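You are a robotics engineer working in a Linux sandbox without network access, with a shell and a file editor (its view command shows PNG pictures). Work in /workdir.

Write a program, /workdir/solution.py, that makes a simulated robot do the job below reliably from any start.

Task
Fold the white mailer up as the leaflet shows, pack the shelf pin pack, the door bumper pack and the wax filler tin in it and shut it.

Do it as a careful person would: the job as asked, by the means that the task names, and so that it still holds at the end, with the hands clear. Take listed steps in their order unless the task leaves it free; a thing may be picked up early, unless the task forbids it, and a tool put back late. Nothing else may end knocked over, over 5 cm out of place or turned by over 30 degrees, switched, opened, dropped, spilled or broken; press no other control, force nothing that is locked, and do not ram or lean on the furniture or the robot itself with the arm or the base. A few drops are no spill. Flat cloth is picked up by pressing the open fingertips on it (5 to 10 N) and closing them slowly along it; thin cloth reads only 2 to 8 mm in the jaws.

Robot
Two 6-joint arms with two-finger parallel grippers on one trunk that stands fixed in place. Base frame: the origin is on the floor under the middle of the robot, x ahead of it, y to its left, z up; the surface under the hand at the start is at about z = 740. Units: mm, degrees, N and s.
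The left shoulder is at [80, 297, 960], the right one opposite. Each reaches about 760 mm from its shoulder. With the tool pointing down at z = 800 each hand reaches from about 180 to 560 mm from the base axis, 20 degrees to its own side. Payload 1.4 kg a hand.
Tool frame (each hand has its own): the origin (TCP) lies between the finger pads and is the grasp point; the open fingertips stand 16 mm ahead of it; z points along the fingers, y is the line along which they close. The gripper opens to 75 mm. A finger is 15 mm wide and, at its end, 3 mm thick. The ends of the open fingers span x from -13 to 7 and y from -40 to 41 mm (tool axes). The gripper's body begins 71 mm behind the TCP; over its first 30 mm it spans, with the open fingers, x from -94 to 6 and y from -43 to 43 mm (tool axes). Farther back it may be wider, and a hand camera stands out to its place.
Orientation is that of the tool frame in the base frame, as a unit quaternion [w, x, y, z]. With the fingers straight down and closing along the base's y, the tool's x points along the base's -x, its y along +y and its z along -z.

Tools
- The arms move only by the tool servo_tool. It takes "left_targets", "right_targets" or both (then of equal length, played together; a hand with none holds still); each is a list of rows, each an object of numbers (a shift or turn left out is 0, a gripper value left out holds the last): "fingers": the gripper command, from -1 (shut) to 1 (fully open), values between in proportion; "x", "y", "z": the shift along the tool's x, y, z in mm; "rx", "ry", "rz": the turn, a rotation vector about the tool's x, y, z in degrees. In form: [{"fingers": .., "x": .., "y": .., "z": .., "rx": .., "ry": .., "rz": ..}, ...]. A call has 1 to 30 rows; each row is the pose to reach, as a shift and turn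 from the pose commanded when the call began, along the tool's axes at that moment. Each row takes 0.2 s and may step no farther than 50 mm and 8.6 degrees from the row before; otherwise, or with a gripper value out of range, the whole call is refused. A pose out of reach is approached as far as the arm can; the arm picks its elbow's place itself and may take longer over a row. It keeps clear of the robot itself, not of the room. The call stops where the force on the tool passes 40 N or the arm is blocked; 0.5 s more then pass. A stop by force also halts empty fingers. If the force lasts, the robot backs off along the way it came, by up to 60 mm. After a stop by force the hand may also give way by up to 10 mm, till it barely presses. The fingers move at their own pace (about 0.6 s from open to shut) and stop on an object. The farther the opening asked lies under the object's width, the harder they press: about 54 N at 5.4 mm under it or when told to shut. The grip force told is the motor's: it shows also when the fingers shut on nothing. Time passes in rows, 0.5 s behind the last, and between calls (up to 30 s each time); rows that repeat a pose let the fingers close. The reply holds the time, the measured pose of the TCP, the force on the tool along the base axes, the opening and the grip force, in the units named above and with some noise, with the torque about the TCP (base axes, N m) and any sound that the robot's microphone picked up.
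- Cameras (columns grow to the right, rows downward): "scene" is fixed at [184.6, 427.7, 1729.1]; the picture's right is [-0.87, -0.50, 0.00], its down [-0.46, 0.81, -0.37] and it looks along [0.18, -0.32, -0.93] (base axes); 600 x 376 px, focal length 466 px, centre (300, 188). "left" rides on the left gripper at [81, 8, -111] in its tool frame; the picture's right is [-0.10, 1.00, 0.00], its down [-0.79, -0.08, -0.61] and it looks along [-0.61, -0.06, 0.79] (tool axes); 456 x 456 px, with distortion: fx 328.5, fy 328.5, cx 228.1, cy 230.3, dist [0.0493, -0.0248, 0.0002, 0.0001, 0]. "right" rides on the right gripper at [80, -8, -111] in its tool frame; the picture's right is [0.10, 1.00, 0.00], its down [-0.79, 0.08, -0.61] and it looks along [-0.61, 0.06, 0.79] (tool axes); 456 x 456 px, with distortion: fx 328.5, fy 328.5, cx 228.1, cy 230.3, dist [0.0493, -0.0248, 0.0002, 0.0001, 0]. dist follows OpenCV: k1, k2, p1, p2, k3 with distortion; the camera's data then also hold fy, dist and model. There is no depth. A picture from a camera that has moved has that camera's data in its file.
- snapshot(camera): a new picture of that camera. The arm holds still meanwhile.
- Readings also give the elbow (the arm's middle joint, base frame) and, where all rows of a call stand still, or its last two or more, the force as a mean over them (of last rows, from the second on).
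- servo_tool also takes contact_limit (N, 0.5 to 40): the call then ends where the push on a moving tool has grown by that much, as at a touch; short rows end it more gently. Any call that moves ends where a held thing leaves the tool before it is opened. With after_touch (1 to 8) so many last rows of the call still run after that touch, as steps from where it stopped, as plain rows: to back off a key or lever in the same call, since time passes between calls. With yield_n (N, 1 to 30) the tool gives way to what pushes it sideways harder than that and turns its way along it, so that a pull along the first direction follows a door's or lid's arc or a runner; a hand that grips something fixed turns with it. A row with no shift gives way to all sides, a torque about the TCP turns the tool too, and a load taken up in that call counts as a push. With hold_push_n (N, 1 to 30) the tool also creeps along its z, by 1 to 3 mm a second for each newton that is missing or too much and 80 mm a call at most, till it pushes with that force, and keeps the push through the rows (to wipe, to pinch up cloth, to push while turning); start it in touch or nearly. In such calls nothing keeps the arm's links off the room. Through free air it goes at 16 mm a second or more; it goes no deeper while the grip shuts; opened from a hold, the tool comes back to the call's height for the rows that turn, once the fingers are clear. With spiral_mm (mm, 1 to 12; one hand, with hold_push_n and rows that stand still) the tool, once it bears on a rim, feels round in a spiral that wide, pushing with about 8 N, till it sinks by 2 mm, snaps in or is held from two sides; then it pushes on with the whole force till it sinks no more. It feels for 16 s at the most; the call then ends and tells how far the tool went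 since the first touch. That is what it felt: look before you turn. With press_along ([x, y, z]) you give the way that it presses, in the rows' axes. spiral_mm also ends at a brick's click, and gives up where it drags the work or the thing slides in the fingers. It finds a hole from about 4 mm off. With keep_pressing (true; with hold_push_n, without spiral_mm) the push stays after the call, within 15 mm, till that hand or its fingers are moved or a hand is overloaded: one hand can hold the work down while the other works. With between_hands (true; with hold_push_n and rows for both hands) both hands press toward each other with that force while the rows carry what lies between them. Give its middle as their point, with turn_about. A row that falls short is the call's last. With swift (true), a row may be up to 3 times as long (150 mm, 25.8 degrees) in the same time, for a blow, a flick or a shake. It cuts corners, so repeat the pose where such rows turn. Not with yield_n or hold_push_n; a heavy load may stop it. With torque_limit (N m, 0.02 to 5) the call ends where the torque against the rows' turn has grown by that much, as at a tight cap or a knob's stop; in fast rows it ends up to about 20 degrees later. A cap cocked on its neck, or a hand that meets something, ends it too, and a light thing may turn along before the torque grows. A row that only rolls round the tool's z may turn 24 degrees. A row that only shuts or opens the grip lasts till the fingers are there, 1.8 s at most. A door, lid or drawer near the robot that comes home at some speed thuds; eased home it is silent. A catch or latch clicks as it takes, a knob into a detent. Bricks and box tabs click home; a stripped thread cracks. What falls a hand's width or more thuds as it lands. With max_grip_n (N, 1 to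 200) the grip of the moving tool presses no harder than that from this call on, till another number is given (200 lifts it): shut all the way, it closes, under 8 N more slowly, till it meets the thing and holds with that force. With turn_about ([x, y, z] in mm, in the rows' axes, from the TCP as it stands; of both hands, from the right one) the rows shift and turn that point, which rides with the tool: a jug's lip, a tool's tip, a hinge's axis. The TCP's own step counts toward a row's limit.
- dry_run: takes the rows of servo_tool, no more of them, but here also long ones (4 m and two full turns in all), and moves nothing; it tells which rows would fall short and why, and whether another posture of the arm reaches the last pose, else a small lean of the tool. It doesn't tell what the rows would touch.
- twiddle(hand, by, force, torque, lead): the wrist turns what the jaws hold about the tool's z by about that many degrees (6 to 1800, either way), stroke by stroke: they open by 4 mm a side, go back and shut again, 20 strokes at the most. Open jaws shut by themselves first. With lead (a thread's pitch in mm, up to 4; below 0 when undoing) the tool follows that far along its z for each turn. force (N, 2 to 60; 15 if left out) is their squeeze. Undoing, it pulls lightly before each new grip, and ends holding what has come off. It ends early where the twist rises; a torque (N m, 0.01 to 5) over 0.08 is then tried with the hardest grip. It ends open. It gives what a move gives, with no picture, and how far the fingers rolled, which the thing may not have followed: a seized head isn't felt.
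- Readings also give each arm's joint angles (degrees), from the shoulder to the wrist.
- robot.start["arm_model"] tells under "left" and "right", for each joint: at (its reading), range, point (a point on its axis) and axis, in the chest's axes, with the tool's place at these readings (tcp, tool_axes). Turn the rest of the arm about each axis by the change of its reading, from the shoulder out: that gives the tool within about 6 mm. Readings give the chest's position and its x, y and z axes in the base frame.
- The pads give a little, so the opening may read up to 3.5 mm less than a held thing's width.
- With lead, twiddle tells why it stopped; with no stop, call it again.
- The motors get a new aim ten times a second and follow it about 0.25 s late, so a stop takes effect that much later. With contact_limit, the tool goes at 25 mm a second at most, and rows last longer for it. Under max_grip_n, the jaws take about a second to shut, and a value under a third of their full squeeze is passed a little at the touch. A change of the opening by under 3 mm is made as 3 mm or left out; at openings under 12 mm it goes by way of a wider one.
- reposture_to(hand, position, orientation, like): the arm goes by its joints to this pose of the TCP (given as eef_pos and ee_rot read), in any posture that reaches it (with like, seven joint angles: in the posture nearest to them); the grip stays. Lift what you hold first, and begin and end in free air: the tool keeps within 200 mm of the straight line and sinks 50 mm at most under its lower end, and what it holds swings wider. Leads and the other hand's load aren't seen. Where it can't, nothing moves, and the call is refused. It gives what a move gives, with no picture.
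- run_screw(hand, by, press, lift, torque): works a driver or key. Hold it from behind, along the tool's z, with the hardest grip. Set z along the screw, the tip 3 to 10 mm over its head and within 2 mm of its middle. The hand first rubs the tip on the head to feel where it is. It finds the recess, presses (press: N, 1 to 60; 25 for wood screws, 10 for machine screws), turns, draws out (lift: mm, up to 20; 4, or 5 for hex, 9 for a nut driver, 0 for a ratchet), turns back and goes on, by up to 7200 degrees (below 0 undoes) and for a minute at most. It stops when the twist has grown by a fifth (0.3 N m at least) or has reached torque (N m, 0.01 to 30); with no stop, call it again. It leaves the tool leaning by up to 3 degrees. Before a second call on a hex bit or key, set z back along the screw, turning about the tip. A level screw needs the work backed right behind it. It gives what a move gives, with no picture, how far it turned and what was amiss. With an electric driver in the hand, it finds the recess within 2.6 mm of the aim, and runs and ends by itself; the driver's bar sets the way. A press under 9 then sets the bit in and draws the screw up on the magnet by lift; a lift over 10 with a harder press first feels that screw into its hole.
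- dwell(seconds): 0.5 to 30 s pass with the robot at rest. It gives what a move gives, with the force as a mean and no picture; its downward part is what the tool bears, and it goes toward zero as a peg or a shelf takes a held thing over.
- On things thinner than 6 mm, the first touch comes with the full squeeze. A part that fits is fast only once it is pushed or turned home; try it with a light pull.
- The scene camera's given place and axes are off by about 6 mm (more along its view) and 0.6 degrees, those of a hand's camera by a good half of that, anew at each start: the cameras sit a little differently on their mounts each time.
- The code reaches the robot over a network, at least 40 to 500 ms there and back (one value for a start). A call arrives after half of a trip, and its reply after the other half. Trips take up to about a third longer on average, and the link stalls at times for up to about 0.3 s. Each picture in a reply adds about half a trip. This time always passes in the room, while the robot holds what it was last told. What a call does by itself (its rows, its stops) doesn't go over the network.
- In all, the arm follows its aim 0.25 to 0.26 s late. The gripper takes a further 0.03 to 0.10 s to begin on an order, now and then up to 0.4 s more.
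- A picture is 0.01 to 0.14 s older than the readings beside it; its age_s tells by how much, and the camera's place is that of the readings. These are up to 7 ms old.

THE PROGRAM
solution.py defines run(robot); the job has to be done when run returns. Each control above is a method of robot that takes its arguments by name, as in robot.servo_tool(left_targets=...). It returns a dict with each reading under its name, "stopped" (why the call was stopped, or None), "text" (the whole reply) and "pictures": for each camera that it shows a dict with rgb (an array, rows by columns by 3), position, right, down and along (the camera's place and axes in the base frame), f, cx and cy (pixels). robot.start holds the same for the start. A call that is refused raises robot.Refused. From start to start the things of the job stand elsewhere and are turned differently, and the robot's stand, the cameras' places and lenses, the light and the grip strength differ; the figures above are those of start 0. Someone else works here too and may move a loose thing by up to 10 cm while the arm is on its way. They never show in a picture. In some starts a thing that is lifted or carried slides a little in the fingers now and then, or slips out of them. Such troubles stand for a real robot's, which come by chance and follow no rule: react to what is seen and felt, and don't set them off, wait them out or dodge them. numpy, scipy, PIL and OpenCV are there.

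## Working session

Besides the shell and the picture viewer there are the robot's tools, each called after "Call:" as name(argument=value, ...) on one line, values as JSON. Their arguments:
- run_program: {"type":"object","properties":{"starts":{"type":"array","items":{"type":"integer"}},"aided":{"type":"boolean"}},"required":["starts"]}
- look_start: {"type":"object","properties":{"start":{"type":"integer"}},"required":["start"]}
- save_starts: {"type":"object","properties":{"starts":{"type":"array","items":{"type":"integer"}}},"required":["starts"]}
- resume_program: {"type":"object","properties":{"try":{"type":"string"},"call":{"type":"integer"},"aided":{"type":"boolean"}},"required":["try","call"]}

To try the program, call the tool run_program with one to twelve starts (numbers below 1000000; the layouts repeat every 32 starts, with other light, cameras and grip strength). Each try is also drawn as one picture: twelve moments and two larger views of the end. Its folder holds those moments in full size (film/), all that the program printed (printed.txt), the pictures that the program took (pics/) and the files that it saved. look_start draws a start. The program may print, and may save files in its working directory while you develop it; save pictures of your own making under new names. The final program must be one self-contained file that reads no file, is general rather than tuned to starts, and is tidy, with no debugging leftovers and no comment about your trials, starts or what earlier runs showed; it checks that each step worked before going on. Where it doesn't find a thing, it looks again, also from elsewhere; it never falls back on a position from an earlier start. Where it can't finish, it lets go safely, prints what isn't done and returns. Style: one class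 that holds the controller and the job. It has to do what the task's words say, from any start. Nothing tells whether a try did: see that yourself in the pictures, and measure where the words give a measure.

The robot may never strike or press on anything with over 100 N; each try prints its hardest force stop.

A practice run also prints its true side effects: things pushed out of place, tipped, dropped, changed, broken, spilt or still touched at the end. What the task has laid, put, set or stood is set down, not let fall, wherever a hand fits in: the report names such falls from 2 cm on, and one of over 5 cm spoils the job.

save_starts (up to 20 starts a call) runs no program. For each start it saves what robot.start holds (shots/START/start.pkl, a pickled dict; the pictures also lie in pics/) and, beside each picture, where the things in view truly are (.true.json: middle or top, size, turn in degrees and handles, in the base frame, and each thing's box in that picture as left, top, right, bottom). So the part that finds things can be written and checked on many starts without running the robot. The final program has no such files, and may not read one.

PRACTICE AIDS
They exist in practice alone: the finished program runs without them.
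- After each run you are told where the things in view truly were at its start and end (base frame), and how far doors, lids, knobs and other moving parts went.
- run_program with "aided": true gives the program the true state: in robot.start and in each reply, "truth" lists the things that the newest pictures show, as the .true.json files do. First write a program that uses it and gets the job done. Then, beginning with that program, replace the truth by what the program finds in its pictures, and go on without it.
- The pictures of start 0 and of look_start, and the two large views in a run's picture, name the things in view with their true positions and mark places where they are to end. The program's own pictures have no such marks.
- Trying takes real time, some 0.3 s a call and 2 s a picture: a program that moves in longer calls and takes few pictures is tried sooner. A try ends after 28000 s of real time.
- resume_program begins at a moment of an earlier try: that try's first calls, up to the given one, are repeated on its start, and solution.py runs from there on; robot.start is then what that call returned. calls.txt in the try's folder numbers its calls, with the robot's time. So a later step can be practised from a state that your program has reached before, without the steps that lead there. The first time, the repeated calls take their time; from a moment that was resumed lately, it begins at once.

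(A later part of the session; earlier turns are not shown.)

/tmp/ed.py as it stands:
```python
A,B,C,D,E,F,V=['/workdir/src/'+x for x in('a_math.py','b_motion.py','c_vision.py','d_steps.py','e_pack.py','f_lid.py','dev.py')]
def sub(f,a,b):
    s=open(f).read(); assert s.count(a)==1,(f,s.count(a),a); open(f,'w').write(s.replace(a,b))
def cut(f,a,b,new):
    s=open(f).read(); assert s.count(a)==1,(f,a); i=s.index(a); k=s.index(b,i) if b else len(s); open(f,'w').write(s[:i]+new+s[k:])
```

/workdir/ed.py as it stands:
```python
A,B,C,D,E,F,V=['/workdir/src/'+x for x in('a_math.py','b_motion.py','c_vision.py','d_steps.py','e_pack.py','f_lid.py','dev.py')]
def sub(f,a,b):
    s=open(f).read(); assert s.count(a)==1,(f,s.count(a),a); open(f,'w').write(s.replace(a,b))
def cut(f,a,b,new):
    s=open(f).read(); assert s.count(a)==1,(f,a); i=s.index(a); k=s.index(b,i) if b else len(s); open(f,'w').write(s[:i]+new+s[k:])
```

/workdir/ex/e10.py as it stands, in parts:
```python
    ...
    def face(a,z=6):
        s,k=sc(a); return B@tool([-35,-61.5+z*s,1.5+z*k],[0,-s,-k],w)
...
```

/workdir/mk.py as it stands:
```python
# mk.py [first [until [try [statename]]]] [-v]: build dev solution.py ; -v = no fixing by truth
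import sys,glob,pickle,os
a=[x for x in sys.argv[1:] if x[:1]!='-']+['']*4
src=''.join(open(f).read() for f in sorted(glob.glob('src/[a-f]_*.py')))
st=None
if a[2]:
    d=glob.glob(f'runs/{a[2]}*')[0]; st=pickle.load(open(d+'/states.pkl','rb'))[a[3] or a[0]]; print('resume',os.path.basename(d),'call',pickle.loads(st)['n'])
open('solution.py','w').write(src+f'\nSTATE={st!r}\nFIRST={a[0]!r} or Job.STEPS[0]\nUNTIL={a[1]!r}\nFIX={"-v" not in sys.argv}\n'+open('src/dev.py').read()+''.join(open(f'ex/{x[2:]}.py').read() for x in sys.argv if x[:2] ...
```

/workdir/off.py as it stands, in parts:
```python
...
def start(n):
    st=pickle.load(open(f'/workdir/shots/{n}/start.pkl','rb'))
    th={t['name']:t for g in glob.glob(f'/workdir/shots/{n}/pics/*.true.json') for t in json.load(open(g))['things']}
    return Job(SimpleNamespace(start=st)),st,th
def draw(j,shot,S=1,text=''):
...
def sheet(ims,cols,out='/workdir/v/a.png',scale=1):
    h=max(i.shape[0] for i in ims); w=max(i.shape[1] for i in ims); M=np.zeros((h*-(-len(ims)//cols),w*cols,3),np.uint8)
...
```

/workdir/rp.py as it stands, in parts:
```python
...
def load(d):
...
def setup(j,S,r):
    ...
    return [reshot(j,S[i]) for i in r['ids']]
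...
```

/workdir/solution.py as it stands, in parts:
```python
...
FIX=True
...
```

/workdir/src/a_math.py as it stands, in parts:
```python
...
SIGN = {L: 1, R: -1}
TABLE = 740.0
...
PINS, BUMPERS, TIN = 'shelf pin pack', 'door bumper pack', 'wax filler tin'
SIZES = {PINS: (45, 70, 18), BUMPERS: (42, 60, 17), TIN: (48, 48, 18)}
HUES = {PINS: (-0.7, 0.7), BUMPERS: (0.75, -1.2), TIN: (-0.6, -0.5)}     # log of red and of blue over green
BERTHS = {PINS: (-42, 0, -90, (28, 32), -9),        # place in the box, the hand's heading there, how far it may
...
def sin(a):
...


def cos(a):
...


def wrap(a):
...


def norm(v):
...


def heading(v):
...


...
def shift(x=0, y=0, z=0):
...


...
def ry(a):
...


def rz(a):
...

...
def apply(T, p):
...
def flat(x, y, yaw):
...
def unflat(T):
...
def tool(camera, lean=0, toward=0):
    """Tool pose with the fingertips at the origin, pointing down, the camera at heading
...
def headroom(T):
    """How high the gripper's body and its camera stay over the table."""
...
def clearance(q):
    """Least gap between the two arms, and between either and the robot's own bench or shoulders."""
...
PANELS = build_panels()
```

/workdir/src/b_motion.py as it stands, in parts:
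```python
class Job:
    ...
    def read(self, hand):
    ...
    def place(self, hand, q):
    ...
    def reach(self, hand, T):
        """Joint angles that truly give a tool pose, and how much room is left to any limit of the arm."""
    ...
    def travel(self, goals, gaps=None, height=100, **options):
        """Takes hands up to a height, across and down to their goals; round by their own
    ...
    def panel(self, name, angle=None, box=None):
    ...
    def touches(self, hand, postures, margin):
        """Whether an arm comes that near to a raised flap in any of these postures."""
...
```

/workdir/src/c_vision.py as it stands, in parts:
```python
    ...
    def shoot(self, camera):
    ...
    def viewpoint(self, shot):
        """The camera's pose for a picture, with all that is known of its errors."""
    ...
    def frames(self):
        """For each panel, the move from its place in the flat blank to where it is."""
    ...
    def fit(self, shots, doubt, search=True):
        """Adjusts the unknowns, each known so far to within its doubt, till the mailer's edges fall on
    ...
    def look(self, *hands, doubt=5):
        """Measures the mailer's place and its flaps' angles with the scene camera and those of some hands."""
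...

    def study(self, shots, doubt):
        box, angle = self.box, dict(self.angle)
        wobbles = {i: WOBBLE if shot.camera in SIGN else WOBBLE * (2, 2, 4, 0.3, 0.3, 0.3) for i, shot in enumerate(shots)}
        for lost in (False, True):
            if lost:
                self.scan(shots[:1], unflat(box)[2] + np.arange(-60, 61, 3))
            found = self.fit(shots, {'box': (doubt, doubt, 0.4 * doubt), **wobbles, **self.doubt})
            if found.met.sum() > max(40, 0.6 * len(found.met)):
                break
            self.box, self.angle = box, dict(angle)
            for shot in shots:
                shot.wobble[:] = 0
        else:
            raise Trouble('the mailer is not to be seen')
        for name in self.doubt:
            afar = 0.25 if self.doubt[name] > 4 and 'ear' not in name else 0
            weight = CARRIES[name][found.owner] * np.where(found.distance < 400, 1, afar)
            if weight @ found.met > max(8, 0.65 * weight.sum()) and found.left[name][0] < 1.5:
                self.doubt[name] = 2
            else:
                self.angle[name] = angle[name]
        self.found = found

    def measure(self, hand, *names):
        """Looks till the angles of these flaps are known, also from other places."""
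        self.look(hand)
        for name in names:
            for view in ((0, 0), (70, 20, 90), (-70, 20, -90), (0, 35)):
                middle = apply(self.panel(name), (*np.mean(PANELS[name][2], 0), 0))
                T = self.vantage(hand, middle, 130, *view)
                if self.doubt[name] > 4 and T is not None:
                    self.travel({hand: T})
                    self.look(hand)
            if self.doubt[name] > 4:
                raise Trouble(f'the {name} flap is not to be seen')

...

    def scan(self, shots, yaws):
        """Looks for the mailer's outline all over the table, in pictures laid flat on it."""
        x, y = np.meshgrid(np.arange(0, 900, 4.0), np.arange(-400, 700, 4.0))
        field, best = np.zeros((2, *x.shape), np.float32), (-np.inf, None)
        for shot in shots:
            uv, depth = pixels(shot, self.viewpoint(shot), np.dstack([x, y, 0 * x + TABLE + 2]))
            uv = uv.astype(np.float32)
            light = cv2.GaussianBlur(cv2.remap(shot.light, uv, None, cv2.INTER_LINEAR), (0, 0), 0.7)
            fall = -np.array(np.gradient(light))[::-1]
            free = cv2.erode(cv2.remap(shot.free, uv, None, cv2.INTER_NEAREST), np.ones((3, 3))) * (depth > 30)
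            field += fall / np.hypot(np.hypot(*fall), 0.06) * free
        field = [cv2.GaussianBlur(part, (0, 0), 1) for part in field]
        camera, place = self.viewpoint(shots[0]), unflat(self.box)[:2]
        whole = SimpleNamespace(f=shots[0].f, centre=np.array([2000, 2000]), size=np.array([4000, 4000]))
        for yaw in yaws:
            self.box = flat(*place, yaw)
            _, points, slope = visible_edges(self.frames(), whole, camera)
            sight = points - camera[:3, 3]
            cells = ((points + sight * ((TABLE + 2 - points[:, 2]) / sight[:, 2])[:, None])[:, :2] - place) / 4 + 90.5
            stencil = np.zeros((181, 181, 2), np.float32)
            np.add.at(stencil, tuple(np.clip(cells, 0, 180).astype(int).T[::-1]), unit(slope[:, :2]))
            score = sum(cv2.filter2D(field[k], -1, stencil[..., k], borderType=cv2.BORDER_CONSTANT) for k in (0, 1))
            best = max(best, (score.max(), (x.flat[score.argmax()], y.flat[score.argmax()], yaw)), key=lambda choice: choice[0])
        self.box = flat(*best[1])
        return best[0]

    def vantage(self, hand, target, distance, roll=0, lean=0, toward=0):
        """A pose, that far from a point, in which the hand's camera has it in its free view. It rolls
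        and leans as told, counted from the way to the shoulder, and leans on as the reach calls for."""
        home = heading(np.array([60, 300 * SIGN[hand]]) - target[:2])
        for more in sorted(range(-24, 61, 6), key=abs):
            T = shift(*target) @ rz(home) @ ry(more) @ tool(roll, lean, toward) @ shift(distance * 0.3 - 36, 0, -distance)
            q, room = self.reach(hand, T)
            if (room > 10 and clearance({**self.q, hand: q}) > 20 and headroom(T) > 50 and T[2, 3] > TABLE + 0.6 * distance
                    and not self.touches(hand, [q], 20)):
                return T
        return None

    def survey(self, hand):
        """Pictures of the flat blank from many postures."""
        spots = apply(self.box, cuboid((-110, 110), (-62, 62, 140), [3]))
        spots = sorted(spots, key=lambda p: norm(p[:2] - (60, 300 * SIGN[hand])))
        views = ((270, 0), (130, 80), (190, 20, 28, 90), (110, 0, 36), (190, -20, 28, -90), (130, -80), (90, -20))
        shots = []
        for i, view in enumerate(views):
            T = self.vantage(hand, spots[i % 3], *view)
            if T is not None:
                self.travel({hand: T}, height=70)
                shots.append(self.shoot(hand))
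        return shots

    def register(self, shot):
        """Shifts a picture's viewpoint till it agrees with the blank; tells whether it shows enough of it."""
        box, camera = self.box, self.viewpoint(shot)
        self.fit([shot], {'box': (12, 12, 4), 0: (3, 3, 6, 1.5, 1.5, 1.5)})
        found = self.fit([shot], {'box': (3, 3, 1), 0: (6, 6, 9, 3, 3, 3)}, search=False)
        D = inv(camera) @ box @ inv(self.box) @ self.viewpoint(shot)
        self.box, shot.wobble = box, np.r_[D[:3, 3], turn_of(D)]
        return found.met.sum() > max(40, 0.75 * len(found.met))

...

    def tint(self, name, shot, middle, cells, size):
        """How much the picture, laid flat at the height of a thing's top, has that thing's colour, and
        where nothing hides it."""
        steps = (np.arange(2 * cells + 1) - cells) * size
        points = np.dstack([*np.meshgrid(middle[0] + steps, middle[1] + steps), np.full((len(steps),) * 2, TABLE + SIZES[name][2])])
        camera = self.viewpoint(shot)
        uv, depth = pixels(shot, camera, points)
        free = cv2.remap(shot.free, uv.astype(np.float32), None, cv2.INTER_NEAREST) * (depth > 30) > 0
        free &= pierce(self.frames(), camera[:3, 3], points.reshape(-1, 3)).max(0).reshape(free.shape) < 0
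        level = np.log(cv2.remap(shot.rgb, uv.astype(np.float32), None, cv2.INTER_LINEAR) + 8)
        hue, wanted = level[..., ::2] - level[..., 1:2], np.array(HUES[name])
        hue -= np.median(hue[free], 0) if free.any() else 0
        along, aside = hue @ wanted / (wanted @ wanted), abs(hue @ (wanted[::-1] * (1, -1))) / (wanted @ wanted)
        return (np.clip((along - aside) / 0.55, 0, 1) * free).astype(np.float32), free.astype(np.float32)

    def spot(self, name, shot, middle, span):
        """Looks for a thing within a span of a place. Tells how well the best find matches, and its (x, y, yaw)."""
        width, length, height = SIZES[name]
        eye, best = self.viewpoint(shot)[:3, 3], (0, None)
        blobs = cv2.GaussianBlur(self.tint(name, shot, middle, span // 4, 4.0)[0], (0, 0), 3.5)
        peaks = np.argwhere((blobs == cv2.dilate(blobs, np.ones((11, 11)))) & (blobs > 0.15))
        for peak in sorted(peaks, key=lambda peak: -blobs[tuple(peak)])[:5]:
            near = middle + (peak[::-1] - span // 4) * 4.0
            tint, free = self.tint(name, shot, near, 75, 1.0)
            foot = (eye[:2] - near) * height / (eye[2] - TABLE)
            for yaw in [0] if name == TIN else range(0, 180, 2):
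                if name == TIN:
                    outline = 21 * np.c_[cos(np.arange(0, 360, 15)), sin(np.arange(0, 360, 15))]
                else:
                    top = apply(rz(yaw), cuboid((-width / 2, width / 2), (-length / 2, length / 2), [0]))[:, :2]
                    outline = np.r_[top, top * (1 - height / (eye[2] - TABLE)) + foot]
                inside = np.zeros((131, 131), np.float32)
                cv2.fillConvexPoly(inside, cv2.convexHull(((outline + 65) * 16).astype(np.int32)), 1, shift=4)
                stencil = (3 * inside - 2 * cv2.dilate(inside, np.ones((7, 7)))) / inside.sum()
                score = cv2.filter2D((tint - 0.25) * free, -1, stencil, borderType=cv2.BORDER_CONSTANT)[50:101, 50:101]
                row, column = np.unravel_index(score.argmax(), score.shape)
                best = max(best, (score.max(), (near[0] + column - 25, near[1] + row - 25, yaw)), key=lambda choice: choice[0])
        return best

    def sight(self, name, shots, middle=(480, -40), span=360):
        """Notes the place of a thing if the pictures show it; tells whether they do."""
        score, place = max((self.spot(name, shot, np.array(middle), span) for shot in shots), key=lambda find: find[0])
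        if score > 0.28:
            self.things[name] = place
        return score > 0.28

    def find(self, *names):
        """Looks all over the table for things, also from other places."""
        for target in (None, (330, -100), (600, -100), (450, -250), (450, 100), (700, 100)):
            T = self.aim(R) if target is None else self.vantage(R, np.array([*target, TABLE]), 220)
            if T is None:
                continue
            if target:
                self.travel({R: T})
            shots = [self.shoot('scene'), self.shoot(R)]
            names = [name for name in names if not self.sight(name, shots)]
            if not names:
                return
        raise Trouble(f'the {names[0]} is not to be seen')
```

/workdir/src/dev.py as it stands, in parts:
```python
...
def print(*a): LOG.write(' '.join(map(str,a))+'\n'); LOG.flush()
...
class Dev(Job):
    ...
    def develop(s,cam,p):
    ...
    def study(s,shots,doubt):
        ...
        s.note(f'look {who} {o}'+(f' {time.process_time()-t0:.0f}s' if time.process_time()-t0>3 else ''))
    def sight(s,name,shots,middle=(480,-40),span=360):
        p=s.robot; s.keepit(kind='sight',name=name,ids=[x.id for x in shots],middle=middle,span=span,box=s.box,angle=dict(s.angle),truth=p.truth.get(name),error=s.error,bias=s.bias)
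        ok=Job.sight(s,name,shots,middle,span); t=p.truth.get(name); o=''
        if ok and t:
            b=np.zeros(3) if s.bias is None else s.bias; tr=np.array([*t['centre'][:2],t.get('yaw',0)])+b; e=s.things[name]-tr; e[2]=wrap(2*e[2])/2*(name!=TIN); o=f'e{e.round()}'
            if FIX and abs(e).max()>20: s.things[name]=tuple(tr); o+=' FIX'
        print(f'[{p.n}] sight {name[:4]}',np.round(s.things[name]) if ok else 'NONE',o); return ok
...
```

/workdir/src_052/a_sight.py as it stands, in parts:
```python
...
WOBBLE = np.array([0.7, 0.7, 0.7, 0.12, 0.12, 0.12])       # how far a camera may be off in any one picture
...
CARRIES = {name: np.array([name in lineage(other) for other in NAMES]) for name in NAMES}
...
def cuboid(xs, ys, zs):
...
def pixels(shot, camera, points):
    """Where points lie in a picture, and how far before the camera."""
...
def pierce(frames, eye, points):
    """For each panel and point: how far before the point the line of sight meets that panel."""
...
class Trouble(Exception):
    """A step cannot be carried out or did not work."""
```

View /workdir/runs/053_start85/film.png

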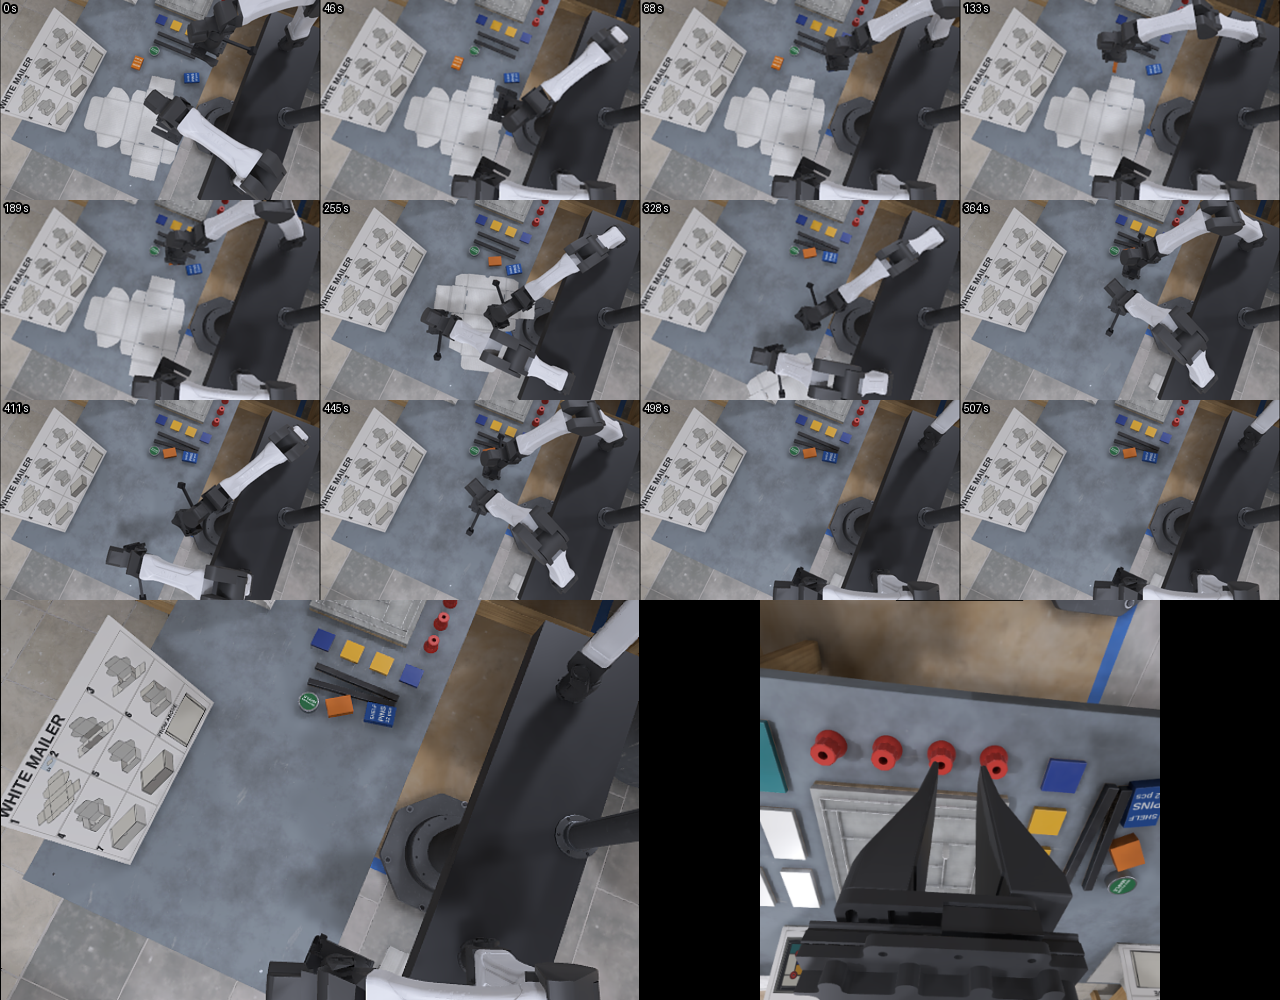

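```bash
cd /workdir && cat > rs.py <<'EOF'
# replay sightings: rs.py RUN [start:call,...]  (lists bad ones; draws the given ones)
from rp import *
run=sys.argv[1]; dr=[tuple(map(int,a.split(':'))) for a in sys.argv[2:]]; ims=[]
for d in sorted(glob.glob(f'runs/{run}*')):
    n=int(d.split('start')[1])
    if dr and n not in [a for a,b in dr]: continue
    j,S,T,G=load(d[5:]); o=[]; good=[]; drawn=set()
    for r in G:
        c=r['ids'][-1][0]
        if (dr and (n,c) not in dr) or not r['truth']: continue
        shots=setup(j,S,r); t=np.array(r['truth']['centre'][:2])+(0 if r['bias'] is None else r['bias'][:2])
        F=[j.spot(r['name'],s,np.array(r['middle']),r['span']) for s in shots]; sc,p=max(F,key=lambda f:f[0])
        e=norm(np.array(p[:2])-t) if p else 999
        if sc<.28 or e>12: o.append(f"{c}{r['name'][:1]}:{sc:.2f}"+(f"@{p[0]:.0f},{p[1]:.0f}" if e>12 and sc>.2 else ''))
        else: good.append(sc)
        if dr and c not in drawn: drawn.add(c); ims+=[draw(j,s,1,f'{n} {s.id}') for s in shots]
    print(n,f'good {len(good)} min {min(good+[9]):.2f}',*o[:14])
if ims: sheet(ims,4,scale=.7)
EOF
sed -i 's/^FIX=.*//; s/FIX={"-v" not in sys.argv}/FIX=False/' mk.py; time python3 rs.py 053
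```

```text
64 good 11 min 0.33 447s:0.11 447d:0.40@357,-288 447w:0.00 450s:0.02 450w:0.00 475d:0.43@364,-289 475w:0.00
65 good 0 min 9.00
66 good 9 min 0.45
68 good 21 min 0.41 58d:0.57@672,-6 487s:0.39@396,169 508d:0.17
71 good 9 min 0.32 37w:0.00 438w:0.00
72 good 13 min 0.36 410d:0.37@538,-396 410w:0.00
74 good 12 min 0.36 477w:0.00
77 good 9 min 0.38
84 good 7 min 0.28 35d:0.52@362,-394 393s:0.25@284,-394 393d:0.53@362,-399 396s:0.28 421s:0.24@287,-406 424s:0.00
85 good 19 min 0.38 75d:0.45@542,-249 77d:0.38@562,7
88 good 7 min 0.39 33s:0.19 33d:0.50@411,-394 36s:0.21 39s:0.16 436d:0.51@411,-397
93 good 78 min 0.39 545s:0.19 553s:0.19 561s:0.19 569s:0.19 577s:0.19 585s:0.20 593s:0.18 601s:0.19 628s:0.19 636s:0.19 644s:0.18 652s:0.19 660s:0.18 668s:0.19
real	3m6.024s
user	3m2.070s
sys	0m4.934s
```

```bash
cd /workdir && python3 rs.py 053 64:447 71:37 72:410 84:35 88:33 93:545
```

```text
64 good 0 min 9.00 447s:0.11 447d:0.40@357,-288 447w:0.00
71 good 2 min 0.35 37w:0.00
72 good 1 min 0.36 410d:0.37@538,-396 410w:0.00
84 good 2 min 0.40 35d:0.52@362,-394
88 good 1 min 0.58 33s:0.19 33d:0.50@411,-394
93 good 0 min 9.00 545s:0.19
```

View /workdir/v/a.png

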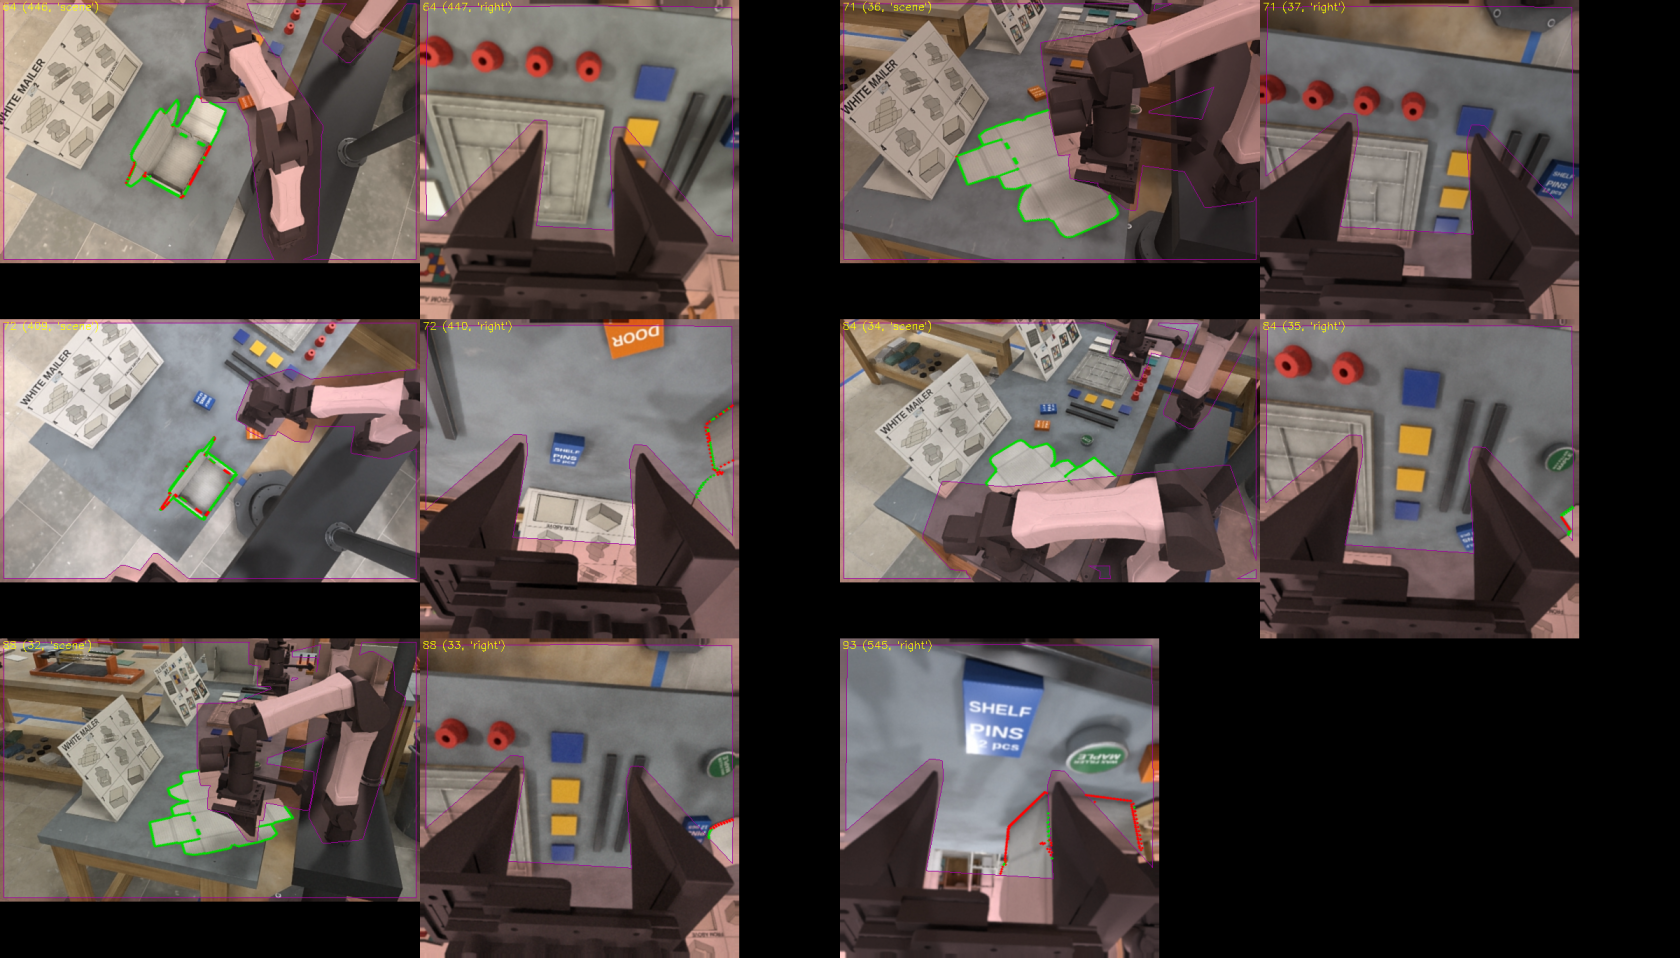

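```bash
cd /workdir && cat > /tmp/hue.py <<'EOF'
import sys; sys.path.insert(0,'/workdir')
from rp import *
import collections
D=collections.defaultdict(list)
def sample(j,shot,name,c,size,yaw,z):
    g=np.array(list(product(np.linspace(-.38,.38,12),repeat=2)))*size[:2]
    P=apply(flat(*c[:2],yaw),np.c_[g,np.full(len(g),z-TABLE)]); uv,d=pixels(shot,j.viewpoint(shot),P); uv=uv.astype(np.float32)[None]
    if (d<30).any() or not cv2.remap(shot.free,uv,None,cv2.INTER_NEAREST).all() or pierce(j.frames(),j.viewpoint(shot)[:3,3],P).max()>0: return
    lv=np.log(cv2.remap(shot.rgb,uv,None,cv2.INTER_LINEAR)[0]+8); h=lv[:,::2]-lv[:,1:2]
    st=(np.arange(151)-75.); Q=np.dstack([*np.meshgrid(c[0]+st,c[1]+st),np.full((151,151),758.)]); uv=pixels(shot,j.viewpoint(shot),Q)[0].astype(np.float32)
    fr=cv2.remap(shot.free,uv,None,cv2.INTER_NEAREST)>0; l2=np.log(cv2.remap(shot.rgb,uv,None,cv2.INTER_LINEAR)+8)[fr]; bg=np.median(l2[:,::2]-l2[:,1:2],0)
    l3=np.log(shot.rgb[shot.free>0]+8); bg2=np.median(l3[:,::2]-l3[:,1:2],0)
    k=np.argsort(-norm(h-bg))[:60]; m=np.median(h[k],0)
    if norm(m-bg)>.15: D[name,shot.camera=='scene'].append((heading(m-bg)%360,norm(m-bg),heading(m)%360,heading(m-bg2)%360,*bg,np.std(lv[:,1])))
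for n in range(32):
    j,st,th=start(n); m=th['white mailer']; j.box=flat(*m['centre'][:2],m['yaw'])
    for cam,p in st['pictures'].items():
        shot=j.develop(cam,p)
        for t in json.load(open(f'/workdir/shots/{n}/pics/000_{cam}.true.json'))['things']:
            if t['name'] in SIZES or 'square tile' in t['name'] and cam=='scene':
                if cam=='scene': sample(j,shot,t['name'],t['centre'],np.array(t['size']),t['yaw'],t['centre'][2]+t['size'][2]/2)
for d in sorted(glob.glob('/workdir/runs/053*')):
    j,S,T,G=load(d.split('/')[-1]); n=int(d.split('start')[1])%32; tiles=[t for g in glob.glob(f'/workdir/shots/{n}/pics/*.true.json') for t in json.load(open(g))['things'] if 'square tile' in t['name']]
    for r in G[::2][:14]:
        if not r['truth'] or r['bias'] is None: continue
        for shot in setup(j,S,r):
            for t in [r['truth']]+tiles*(shot.camera!='scene'): sample(j,shot,t['name'],np.array(t['centre'])+r['bias'],np.array(t['size']),t['yaw'],t['centre'][2]+t['size'][2]/2)
np.set_printoptions(precision=2)
for k in sorted(D):
    a=np.array(D[k]); P=lambda c,r=0: np.round(np.percentile(a[:,c],[0,10,50,90,100]),r)
    print(k[0][:12],'scene' if k[1] else 'hand',len(a),'ang',P(0).astype(int),'mag',P(1,2),'raw',P(2).astype(int),'glob',P(3).astype(int),'sd',P(6,2))
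print(tiles[0]['size'])
EOF
python3 /tmp/hue.py
```

```text
blue square  hand 63 ang [108 110 111 115 116] mag [0.57 0.63 0.64 0.7  0.7 ] raw [110 110 112 115 115] glob [110 111 112 115 116] sd [0.01 0.01 0.02 0.02 0.03]
blue square  scene 8 ang [108 108 109 112 117] mag [0.52 0.53 0.58 0.64 0.71] raw [109 110 111 114 119] glob [110 110 111 114 118] sd [0.03 0.05 0.11 0.15 0.17]
door bumper  hand 11 ang [300 300 307 312 324] mag [0.38 0.73 0.96 1.17 1.26] raw [299 300 309 312 325] glob [300 300 307 312 323] sd [0.02 0.03 0.18 0.34 0.38]
door bumper  scene 41 ang [299 302 306 308 314] mag [0.63 0.82 0.94 1.09 1.21] raw [299 301 306 309 314] glob [298 302 306 308 314] sd [0.01 0.12 0.16 0.25 0.4 ]
shelf pin pa hand 13 ang [119 120 133 133 135] mag [0.39 0.39 0.71 0.71 0.76] raw [121 121 133 134 134] glob [120 120 132 133 135] sd [0.19 0.19 0.28 0.37 0.37]
shelf pin pa scene 41 ang [124 125 129 131 133] mag [0.45 0.49 0.58 0.65 0.71] raw [120 126 129 133 137] glob [125 127 130 132 133] sd [0.22 0.25 0.27 0.31 0.45]
wax filler t hand 8 ang [215 215 216 218 223] mag [0.37 0.59 0.73 0.74 0.75] raw [209 210 213 220 220] glob [213 214 215 217 221] sd [0.17 0.17 0.18 0.2  0.22]
wax filler t scene 35 ang [216 217 219 223 229] mag [0.26 0.37 0.54 0.64 0.7 ] raw [205 208 216 224 231] glob [207 208 211 214 215] sd [0.11 0.15 0.16 0.2  0.29]
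yellow squar hand 69 ang [284 284 286 287 287] mag [0.91 0.91 0.96 1.14 1.14] raw [282 284 286 286 287] glob [283 284 286 287 287] sd [0.   0.01 0.03 0.04 0.06]
yellow squar scene 7 ang [284 284 285 285 285] mag [1.01 1.02 1.07 1.13 1.15] raw [282 283 283 285 285] glob [283 283 284 284 284] sd [0.01 0.05 0.08 0.13 0.16]
[47.0, 47.0, 10.0]
```

```bash
cd /workdir && python3 - <<'EOF'
from ed import *
sub(A,"""HUES = {PINS: (-0.7, 0.7), BUMPERS: (0.75, -1.2), TIN: (-0.6, -0.5)}     # log of red and of blue over green""",
"""HUES = {PINS: (133, 15), BUMPERS: (309, 19), TIN: (220, 22)}     # direction of log(red, blue over green), and leeway""")
cut(C,"    def tint(self","    def sight(",'''    def tint(self, name, shot, middle, cells, size):
        """The picture laid flat at the height of a thing's top: its hues, how much of that thing's colour
        they hold, and where nothing hides the view."""
        steps = (np.arange(2 * cells + 1) - cells) * size
        points = np.dstack([*np.meshgrid(middle[0] + steps, middle[1] + steps), np.full((len(steps),) * 2, TABLE + SIZES[name][2])])
        camera = self.viewpoint(shot)
        uv, depth = pixels(shot, camera, points)
        free = cv2.remap(shot.free, uv.astype(np.float32), None, cv2.INTER_NEAREST) * (depth > 30) > 0
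        free &= pierce(self.frames(), camera[:3, 3], points.reshape(-1, 3)).max(0).reshape(free.shape) < 0
        level = np.log(cv2.remap(shot.rgb, uv.astype(np.float32), None, cv2.INTER_LINEAR) + 8)
        hue = level[..., ::2] - level[..., 1:2]
        hue = (hue - (np.median(hue[free], 0) if free.any() else 0)) @ rz(HUES[name][0])[:2, :2]
        return hue, (np.maximum(hue[..., 0] - 1.5 * abs(hue[..., 1]), 0) * free).astype(np.float32), free.astype(np.float32)

    def spot(self, name, shot, middle, span):
        """Looks for a thing within a span of a place. Tells how well the best find matches, and its (x, y, yaw)."""
        width, length, height = SIZES[name]
        eye, best = self.viewpoint(shot)[:3, 3], (0, None)
        blobs = cv2.GaussianBlur(np.minimum(self.tint(name, shot, middle, span // 4, 4.0)[1], 0.45), (0, 0), 3.5)
        peaks = np.argwhere((blobs == cv2.dilate(blobs, np.ones((11, 11)))) & (blobs > 0.06))
        for peak in sorted(peaks, key=lambda peak: -blobs[tuple(peak)])[:6]:
            near = middle + (peak[::-1] - span // 4) * 4.0
            hue, tint, free = self.tint(name, shot, near, 75, 1.0)
            core = np.s_[55:96, 55:96]
            tint = np.minimum(tint / max(0.16, 0.7 * np.percentile(tint[core], 85)), 1)
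            likeness = np.clip((HUES[name][1] - abs(heading((hue * tint[..., None] ** 2)[core].sum((0, 1))))) / 5, 0, 1)
            foot = (eye[:2] - near) * height / (eye[2] - TABLE)
            for yaw in ([0] if name == TIN else range(0, 180, 2)) if likeness else []:
                if name == TIN:
                    outline = 21 * np.c_[cos(np.arange(0, 360, 15)), sin(np.arange(0, 360, 15))]
                else:
                    top = apply(rz(yaw), cuboid((-width / 2, width / 2), (-length / 2, length / 2), [0]))[:, :2]
                    outline = np.r_[top, top * (1 - height / (eye[2] - TABLE)) + foot]
                inside = np.zeros((131, 131), np.float32)
                cv2.fillConvexPoly(inside, cv2.convexHull(((outline + 65) * 16).astype(np.int32)), 1, shift=4)
                stencil = (3 * inside - 2 * cv2.dilate(inside, np.ones((7, 7)))) / inside.sum()
                score = cv2.filter2D((tint - 0.25) * free, -1, stencil, borderType=cv2.BORDER_CONSTANT)[50:101, 50:101]
                row, column = np.unravel_index(score.argmax(), score.shape)
                best = max(best, (score.max() * likeness, (near[0] + column - 25, near[1] + row - 25, yaw)),
                           key=lambda choice: choice[0])
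        return best

''')
s=open('rs.py').read().replace("else: good.append(sc)","else: good.append(sc); E.append((e,abs(wrap(2*(p[2]-r['truth']['yaw']))/2)*(r['name']!=TIN)))").replace("ims=[]","ims=[]; E=[]",1).replace("for r in G:","for r in G[:26]:")+"print(np.percentile(E,[50,90,100],0).T)\n"
open('rs.py','w').write(s)
EOF
(python3 rs.py 053_start[67] > /tmp/r1 & python3 rs.py 053_start[89] >/tmp/r2; wait; cat /tmp/r1 /tmp/r2); python3 rp.py 053_start68 053_start74 -d637,646,648
```

```text
64 good 11 min 0.33 447s:0.14 447d:0.62@185,-340 447w:0.00 450s:0.00 450w:0.00 475d:0.62@185,-420 475w:0.00
65 good 0 min 9.00
66 good 8 min 0.54 389d:0.69@221,-320
68 good 22 min 0.38 58d:0.60@673,-6 487s:0.41@396,169
71 good 7 min 0.37 37w:0.00 438d:0.66@224,-299 438w:0.00 472d:0.65@223,-301
72 good 13 min 0.38 410d:0.56@170,-266 410w:0.00
74 good 12 min 0.38 477w:0.00
77 good 9 min 0.45
[[ 3.   5.6 11.2]
 [ 0.   1.   4. ]]
84 good 9 min 0.29 393s:0.29@589,-251 396s:0.30@592,-256 421s:0.00 424s:0.00
85 good 19 min 0.44 75d:0.59@256,-274 77d:0.42@562,7
88 good 6 min 0.40 33s:0.18 33d:0.68@224,-328 36s:0.22 39s:0.17 436d:0.68@224,-330 467d:0.67@224,-332
93 good 23 min 0.39 545s:0.28 553s:0.28 561s:0.28
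[[2.9 4.7 7.9]
 [1.  2.  3. ]]
# 053_start68
637 step_lid  e[480.5 235.5   4. ] lid=101(+10~2)
# 053_start74
646 step_lid LOST e[-4.1 -3.9  1.1] lid=90(-2~5)
648 step_lid  e[ 3.2 -1.2  0.2]
```

View /workdir/v/a.png

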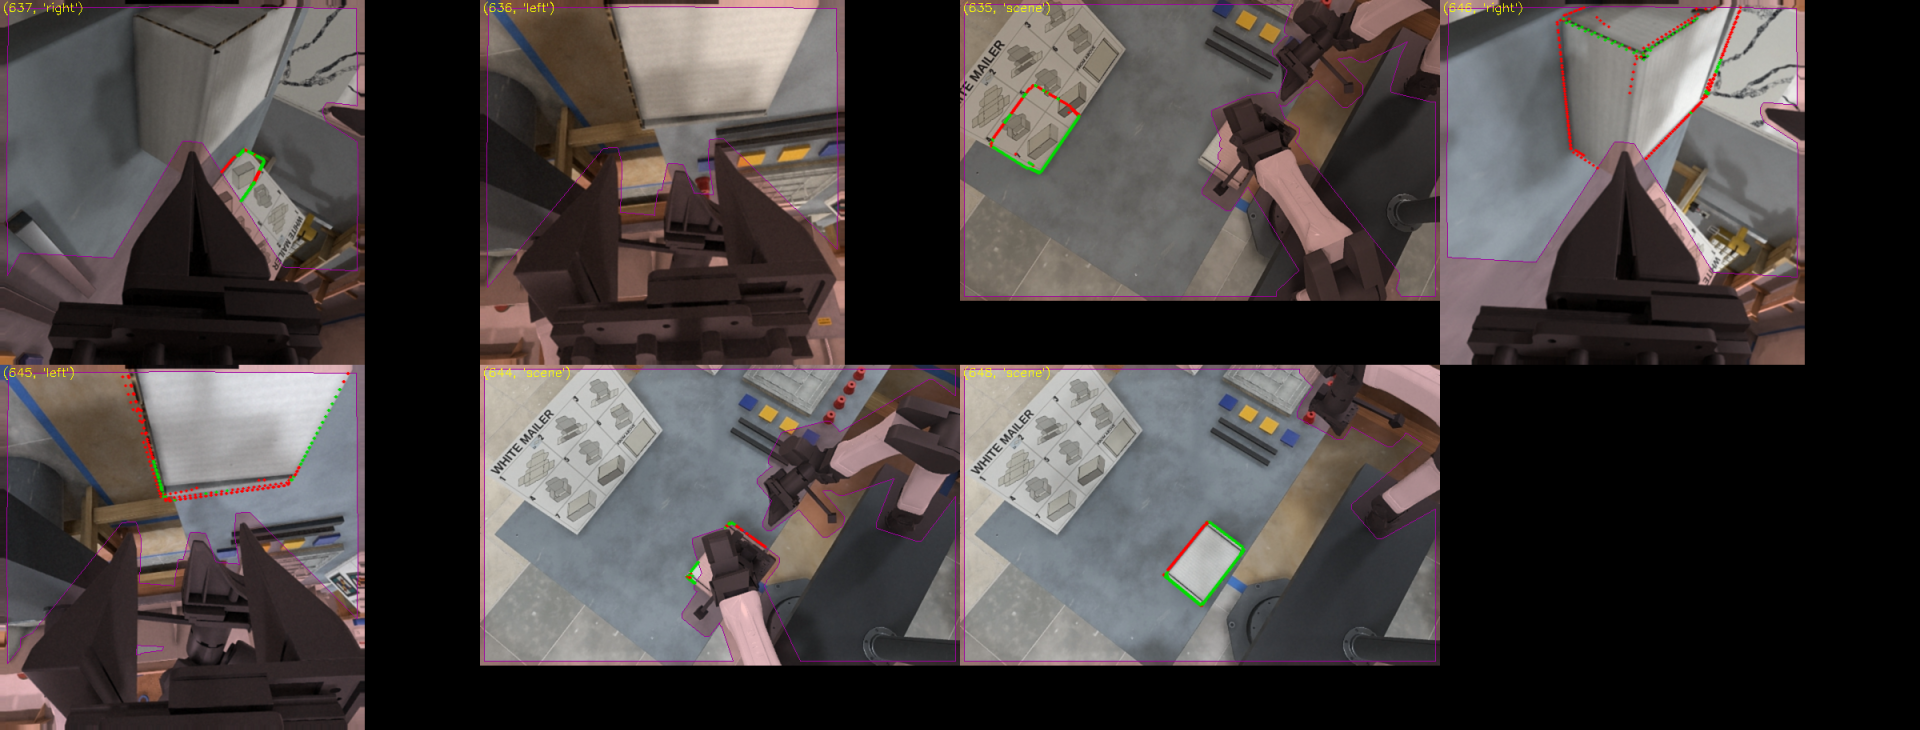

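```bash
cd /workdir
python3 - <<'EOF'
from ed import *
cut(C,"    def study(self","    def measure(",'''    def study(self, shots, doubt):
        """Fits the mailer to pictures; searches round its last place if it matches poorly there."""
        box, angle, fits = self.box, dict(self.angle), []
        wobbles = {i: WOBBLE if shot.camera in SIGN else WOBBLE * (2, 2, 4, 0.3, 0.3, 0.3) for i, shot in enumerate(shots)}
        for handicap in (0, 0.12):
            if handicap:
                self.scan(shots, unflat(box)[2] + np.arange(-45, 46, 3), 110 + 3 * doubt)
            found = self.fit(shots, {'box': (doubt, doubt, 0.4 * doubt), **wobbles, **self.doubt})
            fits.append((found.met.sum() / max(70, len(found.met)) - handicap, found, self.box, self.angle))
            self.box, self.angle = box, dict(angle)
            if fits[-1][0] > 0.6:
                break
            for shot in shots:
                shot.wobble[:] = 0
        share, found, *place = max(fits, key=lambda fit: fit[0])
        if share < 0.38:
            raise Trouble('the mailer is not to be seen')
        self.box, self.angle = place
        for name in self.doubt:
            afar = 0.25 if self.doubt[name] > 4 and 'ear' not in name else 0
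            weight = CARRIES[name][found.owner] * np.where(found.distance < 400, 1, afar)
            if weight @ found.met > max(8, 0.65 * weight.sum()) and found.left[name][0] < 1.5:
                self.doubt[name] = 2
            else:
                self.angle[name] = angle[name]
        self.found = found

''')
cut(C,"                T = self.vantage(hand, middle, 130, *view)","            if self.doubt[name] > 4:\n                raise",'''                if self.doubt[name] > 4 and self.face(hand, middle, 130, *view):
                    self.look(hand)
''')
sub(C,'''    def scan(self, shots, yaws):
        """Looks for the mailer's outline all over the table, in pictures laid flat on it."""
''','''    def scan(self, shots, yaws, span=900):
        """Looks for the mailer's outline within a span of its last place, in pictures laid flat on the table."""
''')
sub(C,"""            best = max(best, (score.max(), (x.flat""","""            score *= np.hypot(x - place[0], y - place[1]) < span
            best = max(best, (score.max(), (x.flat""")
sub(C,"        self.box = flat(*best[1])\n        return best[0]\n","        self.box = flat(*best[1])\n")
cut(C,"    def vantage(self","    def survey(",'''    def face(self, hand, target, distance, roll=0, lean=0, toward=0):
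        """Takes a hand to where, that far from a point, its camera has it in free view; tells whether it got there.
        It rolls and leans as told, counted from the way to the shoulder, and leans on as the reach calls for."""
        home = heading(np.array([60, 300 * SIGN[hand]]) - target[:2])
        top = max(apply(self.panel(name), (max(outline)[0], 0, 0))[2] for name, (_, _, outline) in PANELS.items()) - TABLE
        for more in sorted(range(-24, 61, 6), key=abs):
            T = shift(*target) @ rz(home) @ ry(more) @ tool(roll, lean, toward) @ shift(distance * 0.3 - 36, 0, -distance)
            q, room = self.reach(hand, T)
            if (room > 10 and clearance({**self.q, hand: q}) > 20 and headroom(T) > 50 and T[2, 3] > TABLE + 0.6 * distance
                    and T[0, 3] > 190 and not self.touches(hand, np.linspace(self.q[hand], q, 6)[2:], 20)):
                with suppress(Trouble):
                    self.travel({hand: T}, height=min(top + 65, 110))
                    return True
                break
        return False

''')
cut(C,"        shots = []\n        for i, view in enumerate(views):","    def register(",'''        return [self.shoot(hand) for i, view in enumerate(views) if self.face(hand, spots[i % 3], *view)]

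''')
sub(C,"    def tint(self",'''    def table_edge(self, shots):
        """How far ahead the table begins: the farthest long edge that runs across before the robot."""
        x, y = np.meshgrid(np.arange(150, 410, 2.0), np.arange(-560, 500, 4.0))
        points, steps, seen = np.dstack([x, y, 0 * x + TABLE]), 0, 30
        for shot in shots:
            camera = self.viewpoint(shot)
            uv, depth = pixels(shot, camera, points)
            free = cv2.remap(shot.free, uv.astype(np.float32), None, cv2.INTER_NEAREST) * (depth > 30)
            free *= pierce(self.frames(), camera[:3, 3], points.reshape(-1, 3)).max(0).reshape(x.shape) < 0
            free = cv2.erode(free, np.ones((3, 9)))[:, 3:-3]
            level = np.log(cv2.remap(shot.rgb, uv.astype(np.float32), None, cv2.INTER_LINEAR) + 8)
            steps += (np.clip(norm(level[:, 6:] - level[:, :-6]) / 0.2 - 0.4, 0, 1) * free).sum(0)
            seen += free.sum(0)
        share = steps / seen
        return x[0, 3:-3][share >= min(0.5, share.max())].max() - 4

    def tint(self''')
sub(C,"        peaks = np.argwhere(","        blobs[:, middle[0] + 4 * (np.arange(len(blobs)) - span // 4) < self.near + 10] = 0\n        peaks = np.argwhere(")
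cut(C,"    def sight(self",None,'''    def sight(self, name, shots, middle=(480, -40), span=360):
        """Notes the place of a thing if the pictures show it; tells whether they do."""
        score, place = max((self.spot(name, shot, np.array(middle), span) for shot in shots), key=lambda find: find[0])
        seen = score > (0.3 if span > 100 else 0.18)
        if seen:
            self.things[name] = place
        return seen

    def find(self, *names):
        """Looks all over the table for things, also from other places."""
        known = [self.things[name][:2] for name in names if name in self.things]
        for target in (None, *known, (400, -130), (600, -130), (450, -250), (300, -80), (450, 50), (680, -40)):
            if target is None or self.face(R, np.array([*target, TABLE]), 220):
                shots = [self.shoot('scene'), self.shoot(R)]
                names = [name for name in names if not self.sight(name, shots)]
                if not names:
                    return
        raise Trouble(f'the {names[0]} is not to be seen')
''')
s=open('sim.py').read().replace("Dev.shoot,Dev.study","Dev.table_edge=lambda j,shots: f.E\nDev.shoot,Dev.study").replace("    at=G['LOG']","    f.E=EDGE[N%32]\n    at=G['LOG']").replace("LIM={","EDGE=pickle.load(open('edge.pkl','rb'))\nLIM={")
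open('sim.py','w').write(s)
EOF
cat > /tmp/te.py <<'EOF'
import sys; sys.path.insert(0,'/workdir')
from rp import *
EE={}; o=[]
for n in range(32):
    j,st,th=start(n); m=th['white mailer']; j.box=flat(*m['centre'][:2],m['yaw'])
    al=[t for g in glob.glob(f'/workdir/shots/{n}/pics/*.true.json') for t in json.load(open(g))['things']]
    E=[t['centre'][0]-200 for t in al if 'liner' in t['name']]+[t['centre'][0]-70 for t in al if 'spin cap' in t['name']]
    sh=[j.develop(c,p) for c,p in st['pictures'].items()]; e=j.table_edge(sh[:]); e1=j.table_edge([s for s in sh if s.camera=='scene']); EE[n]=E[0] if E else 50*round(e/50); o.append(f'{n}:{EE[n]:.0f}{"" if E else "?"}{e-EE[n]:+.0f}{e1-EE[n]:+.0f}')
print(*o); pickle.dump(EE,open('/workdir/edge.pkl','wb')); o=[]
for d in sorted(glob.glob('/workdir/runs/053*')):
    j,S,T,G=load(d.split('/')[-1]); n=int(d.split('start')[1])
    if G: o.append(f'{n}:{j.table_edge(setup(j,S,G[0]))-EE[n%32]:+.0f}')
print(*o)
EOF
python3 /tmp/te.py; python3 rp.py 053_start93 -d419;  python3 rp.py 053_start68 053_start74 053_start72 -d637,646,648,593,595
```

```text
0:200-14-14 1:250?+2+4 2:250+8+8 3:250?+4+8 4:300+2+2 5:200+6+6 6:200-2-2 7:250+0+0 8:300-2+0 9:350-14+4 10:300+6+6 11:200+18+18 12:250-2-2 13:350?-2+10 14:250+0+84 15:300+10+12 16:250+16+16 17:300+0+0 18:300+8+20 19:300-8-10 20:200+0+0 21:300+90+6 22:250+0+0 23:200+2+2 24:250?+12+8 25:350?+18+0 26:350-2+2 27:250+0+0 28:250+14+14 29:300+0+6 30:200+2+0 31:250+2+2
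64:+134 66:+2 68:+2 71:+0 72:+2 74:+2 77:+2 84:+2 85:+58 88:+2 93:+6
# 053_start93
419 step_left_side  lbe=83(-4~2)
# 053_start68
637 step_lid  e[0.8 3.5 0.2] lid=90(-1~5)
# 053_start74
646 step_lid  lid=90(-2~5)
648 step_lid  e[ 3.2 -1.2  0.2]
# 053_start72
593 step_lid  e[2.9 5.3 0.1] lid=88(-3~2)
595 step_lid  e[4.  1.1 0.1]
```

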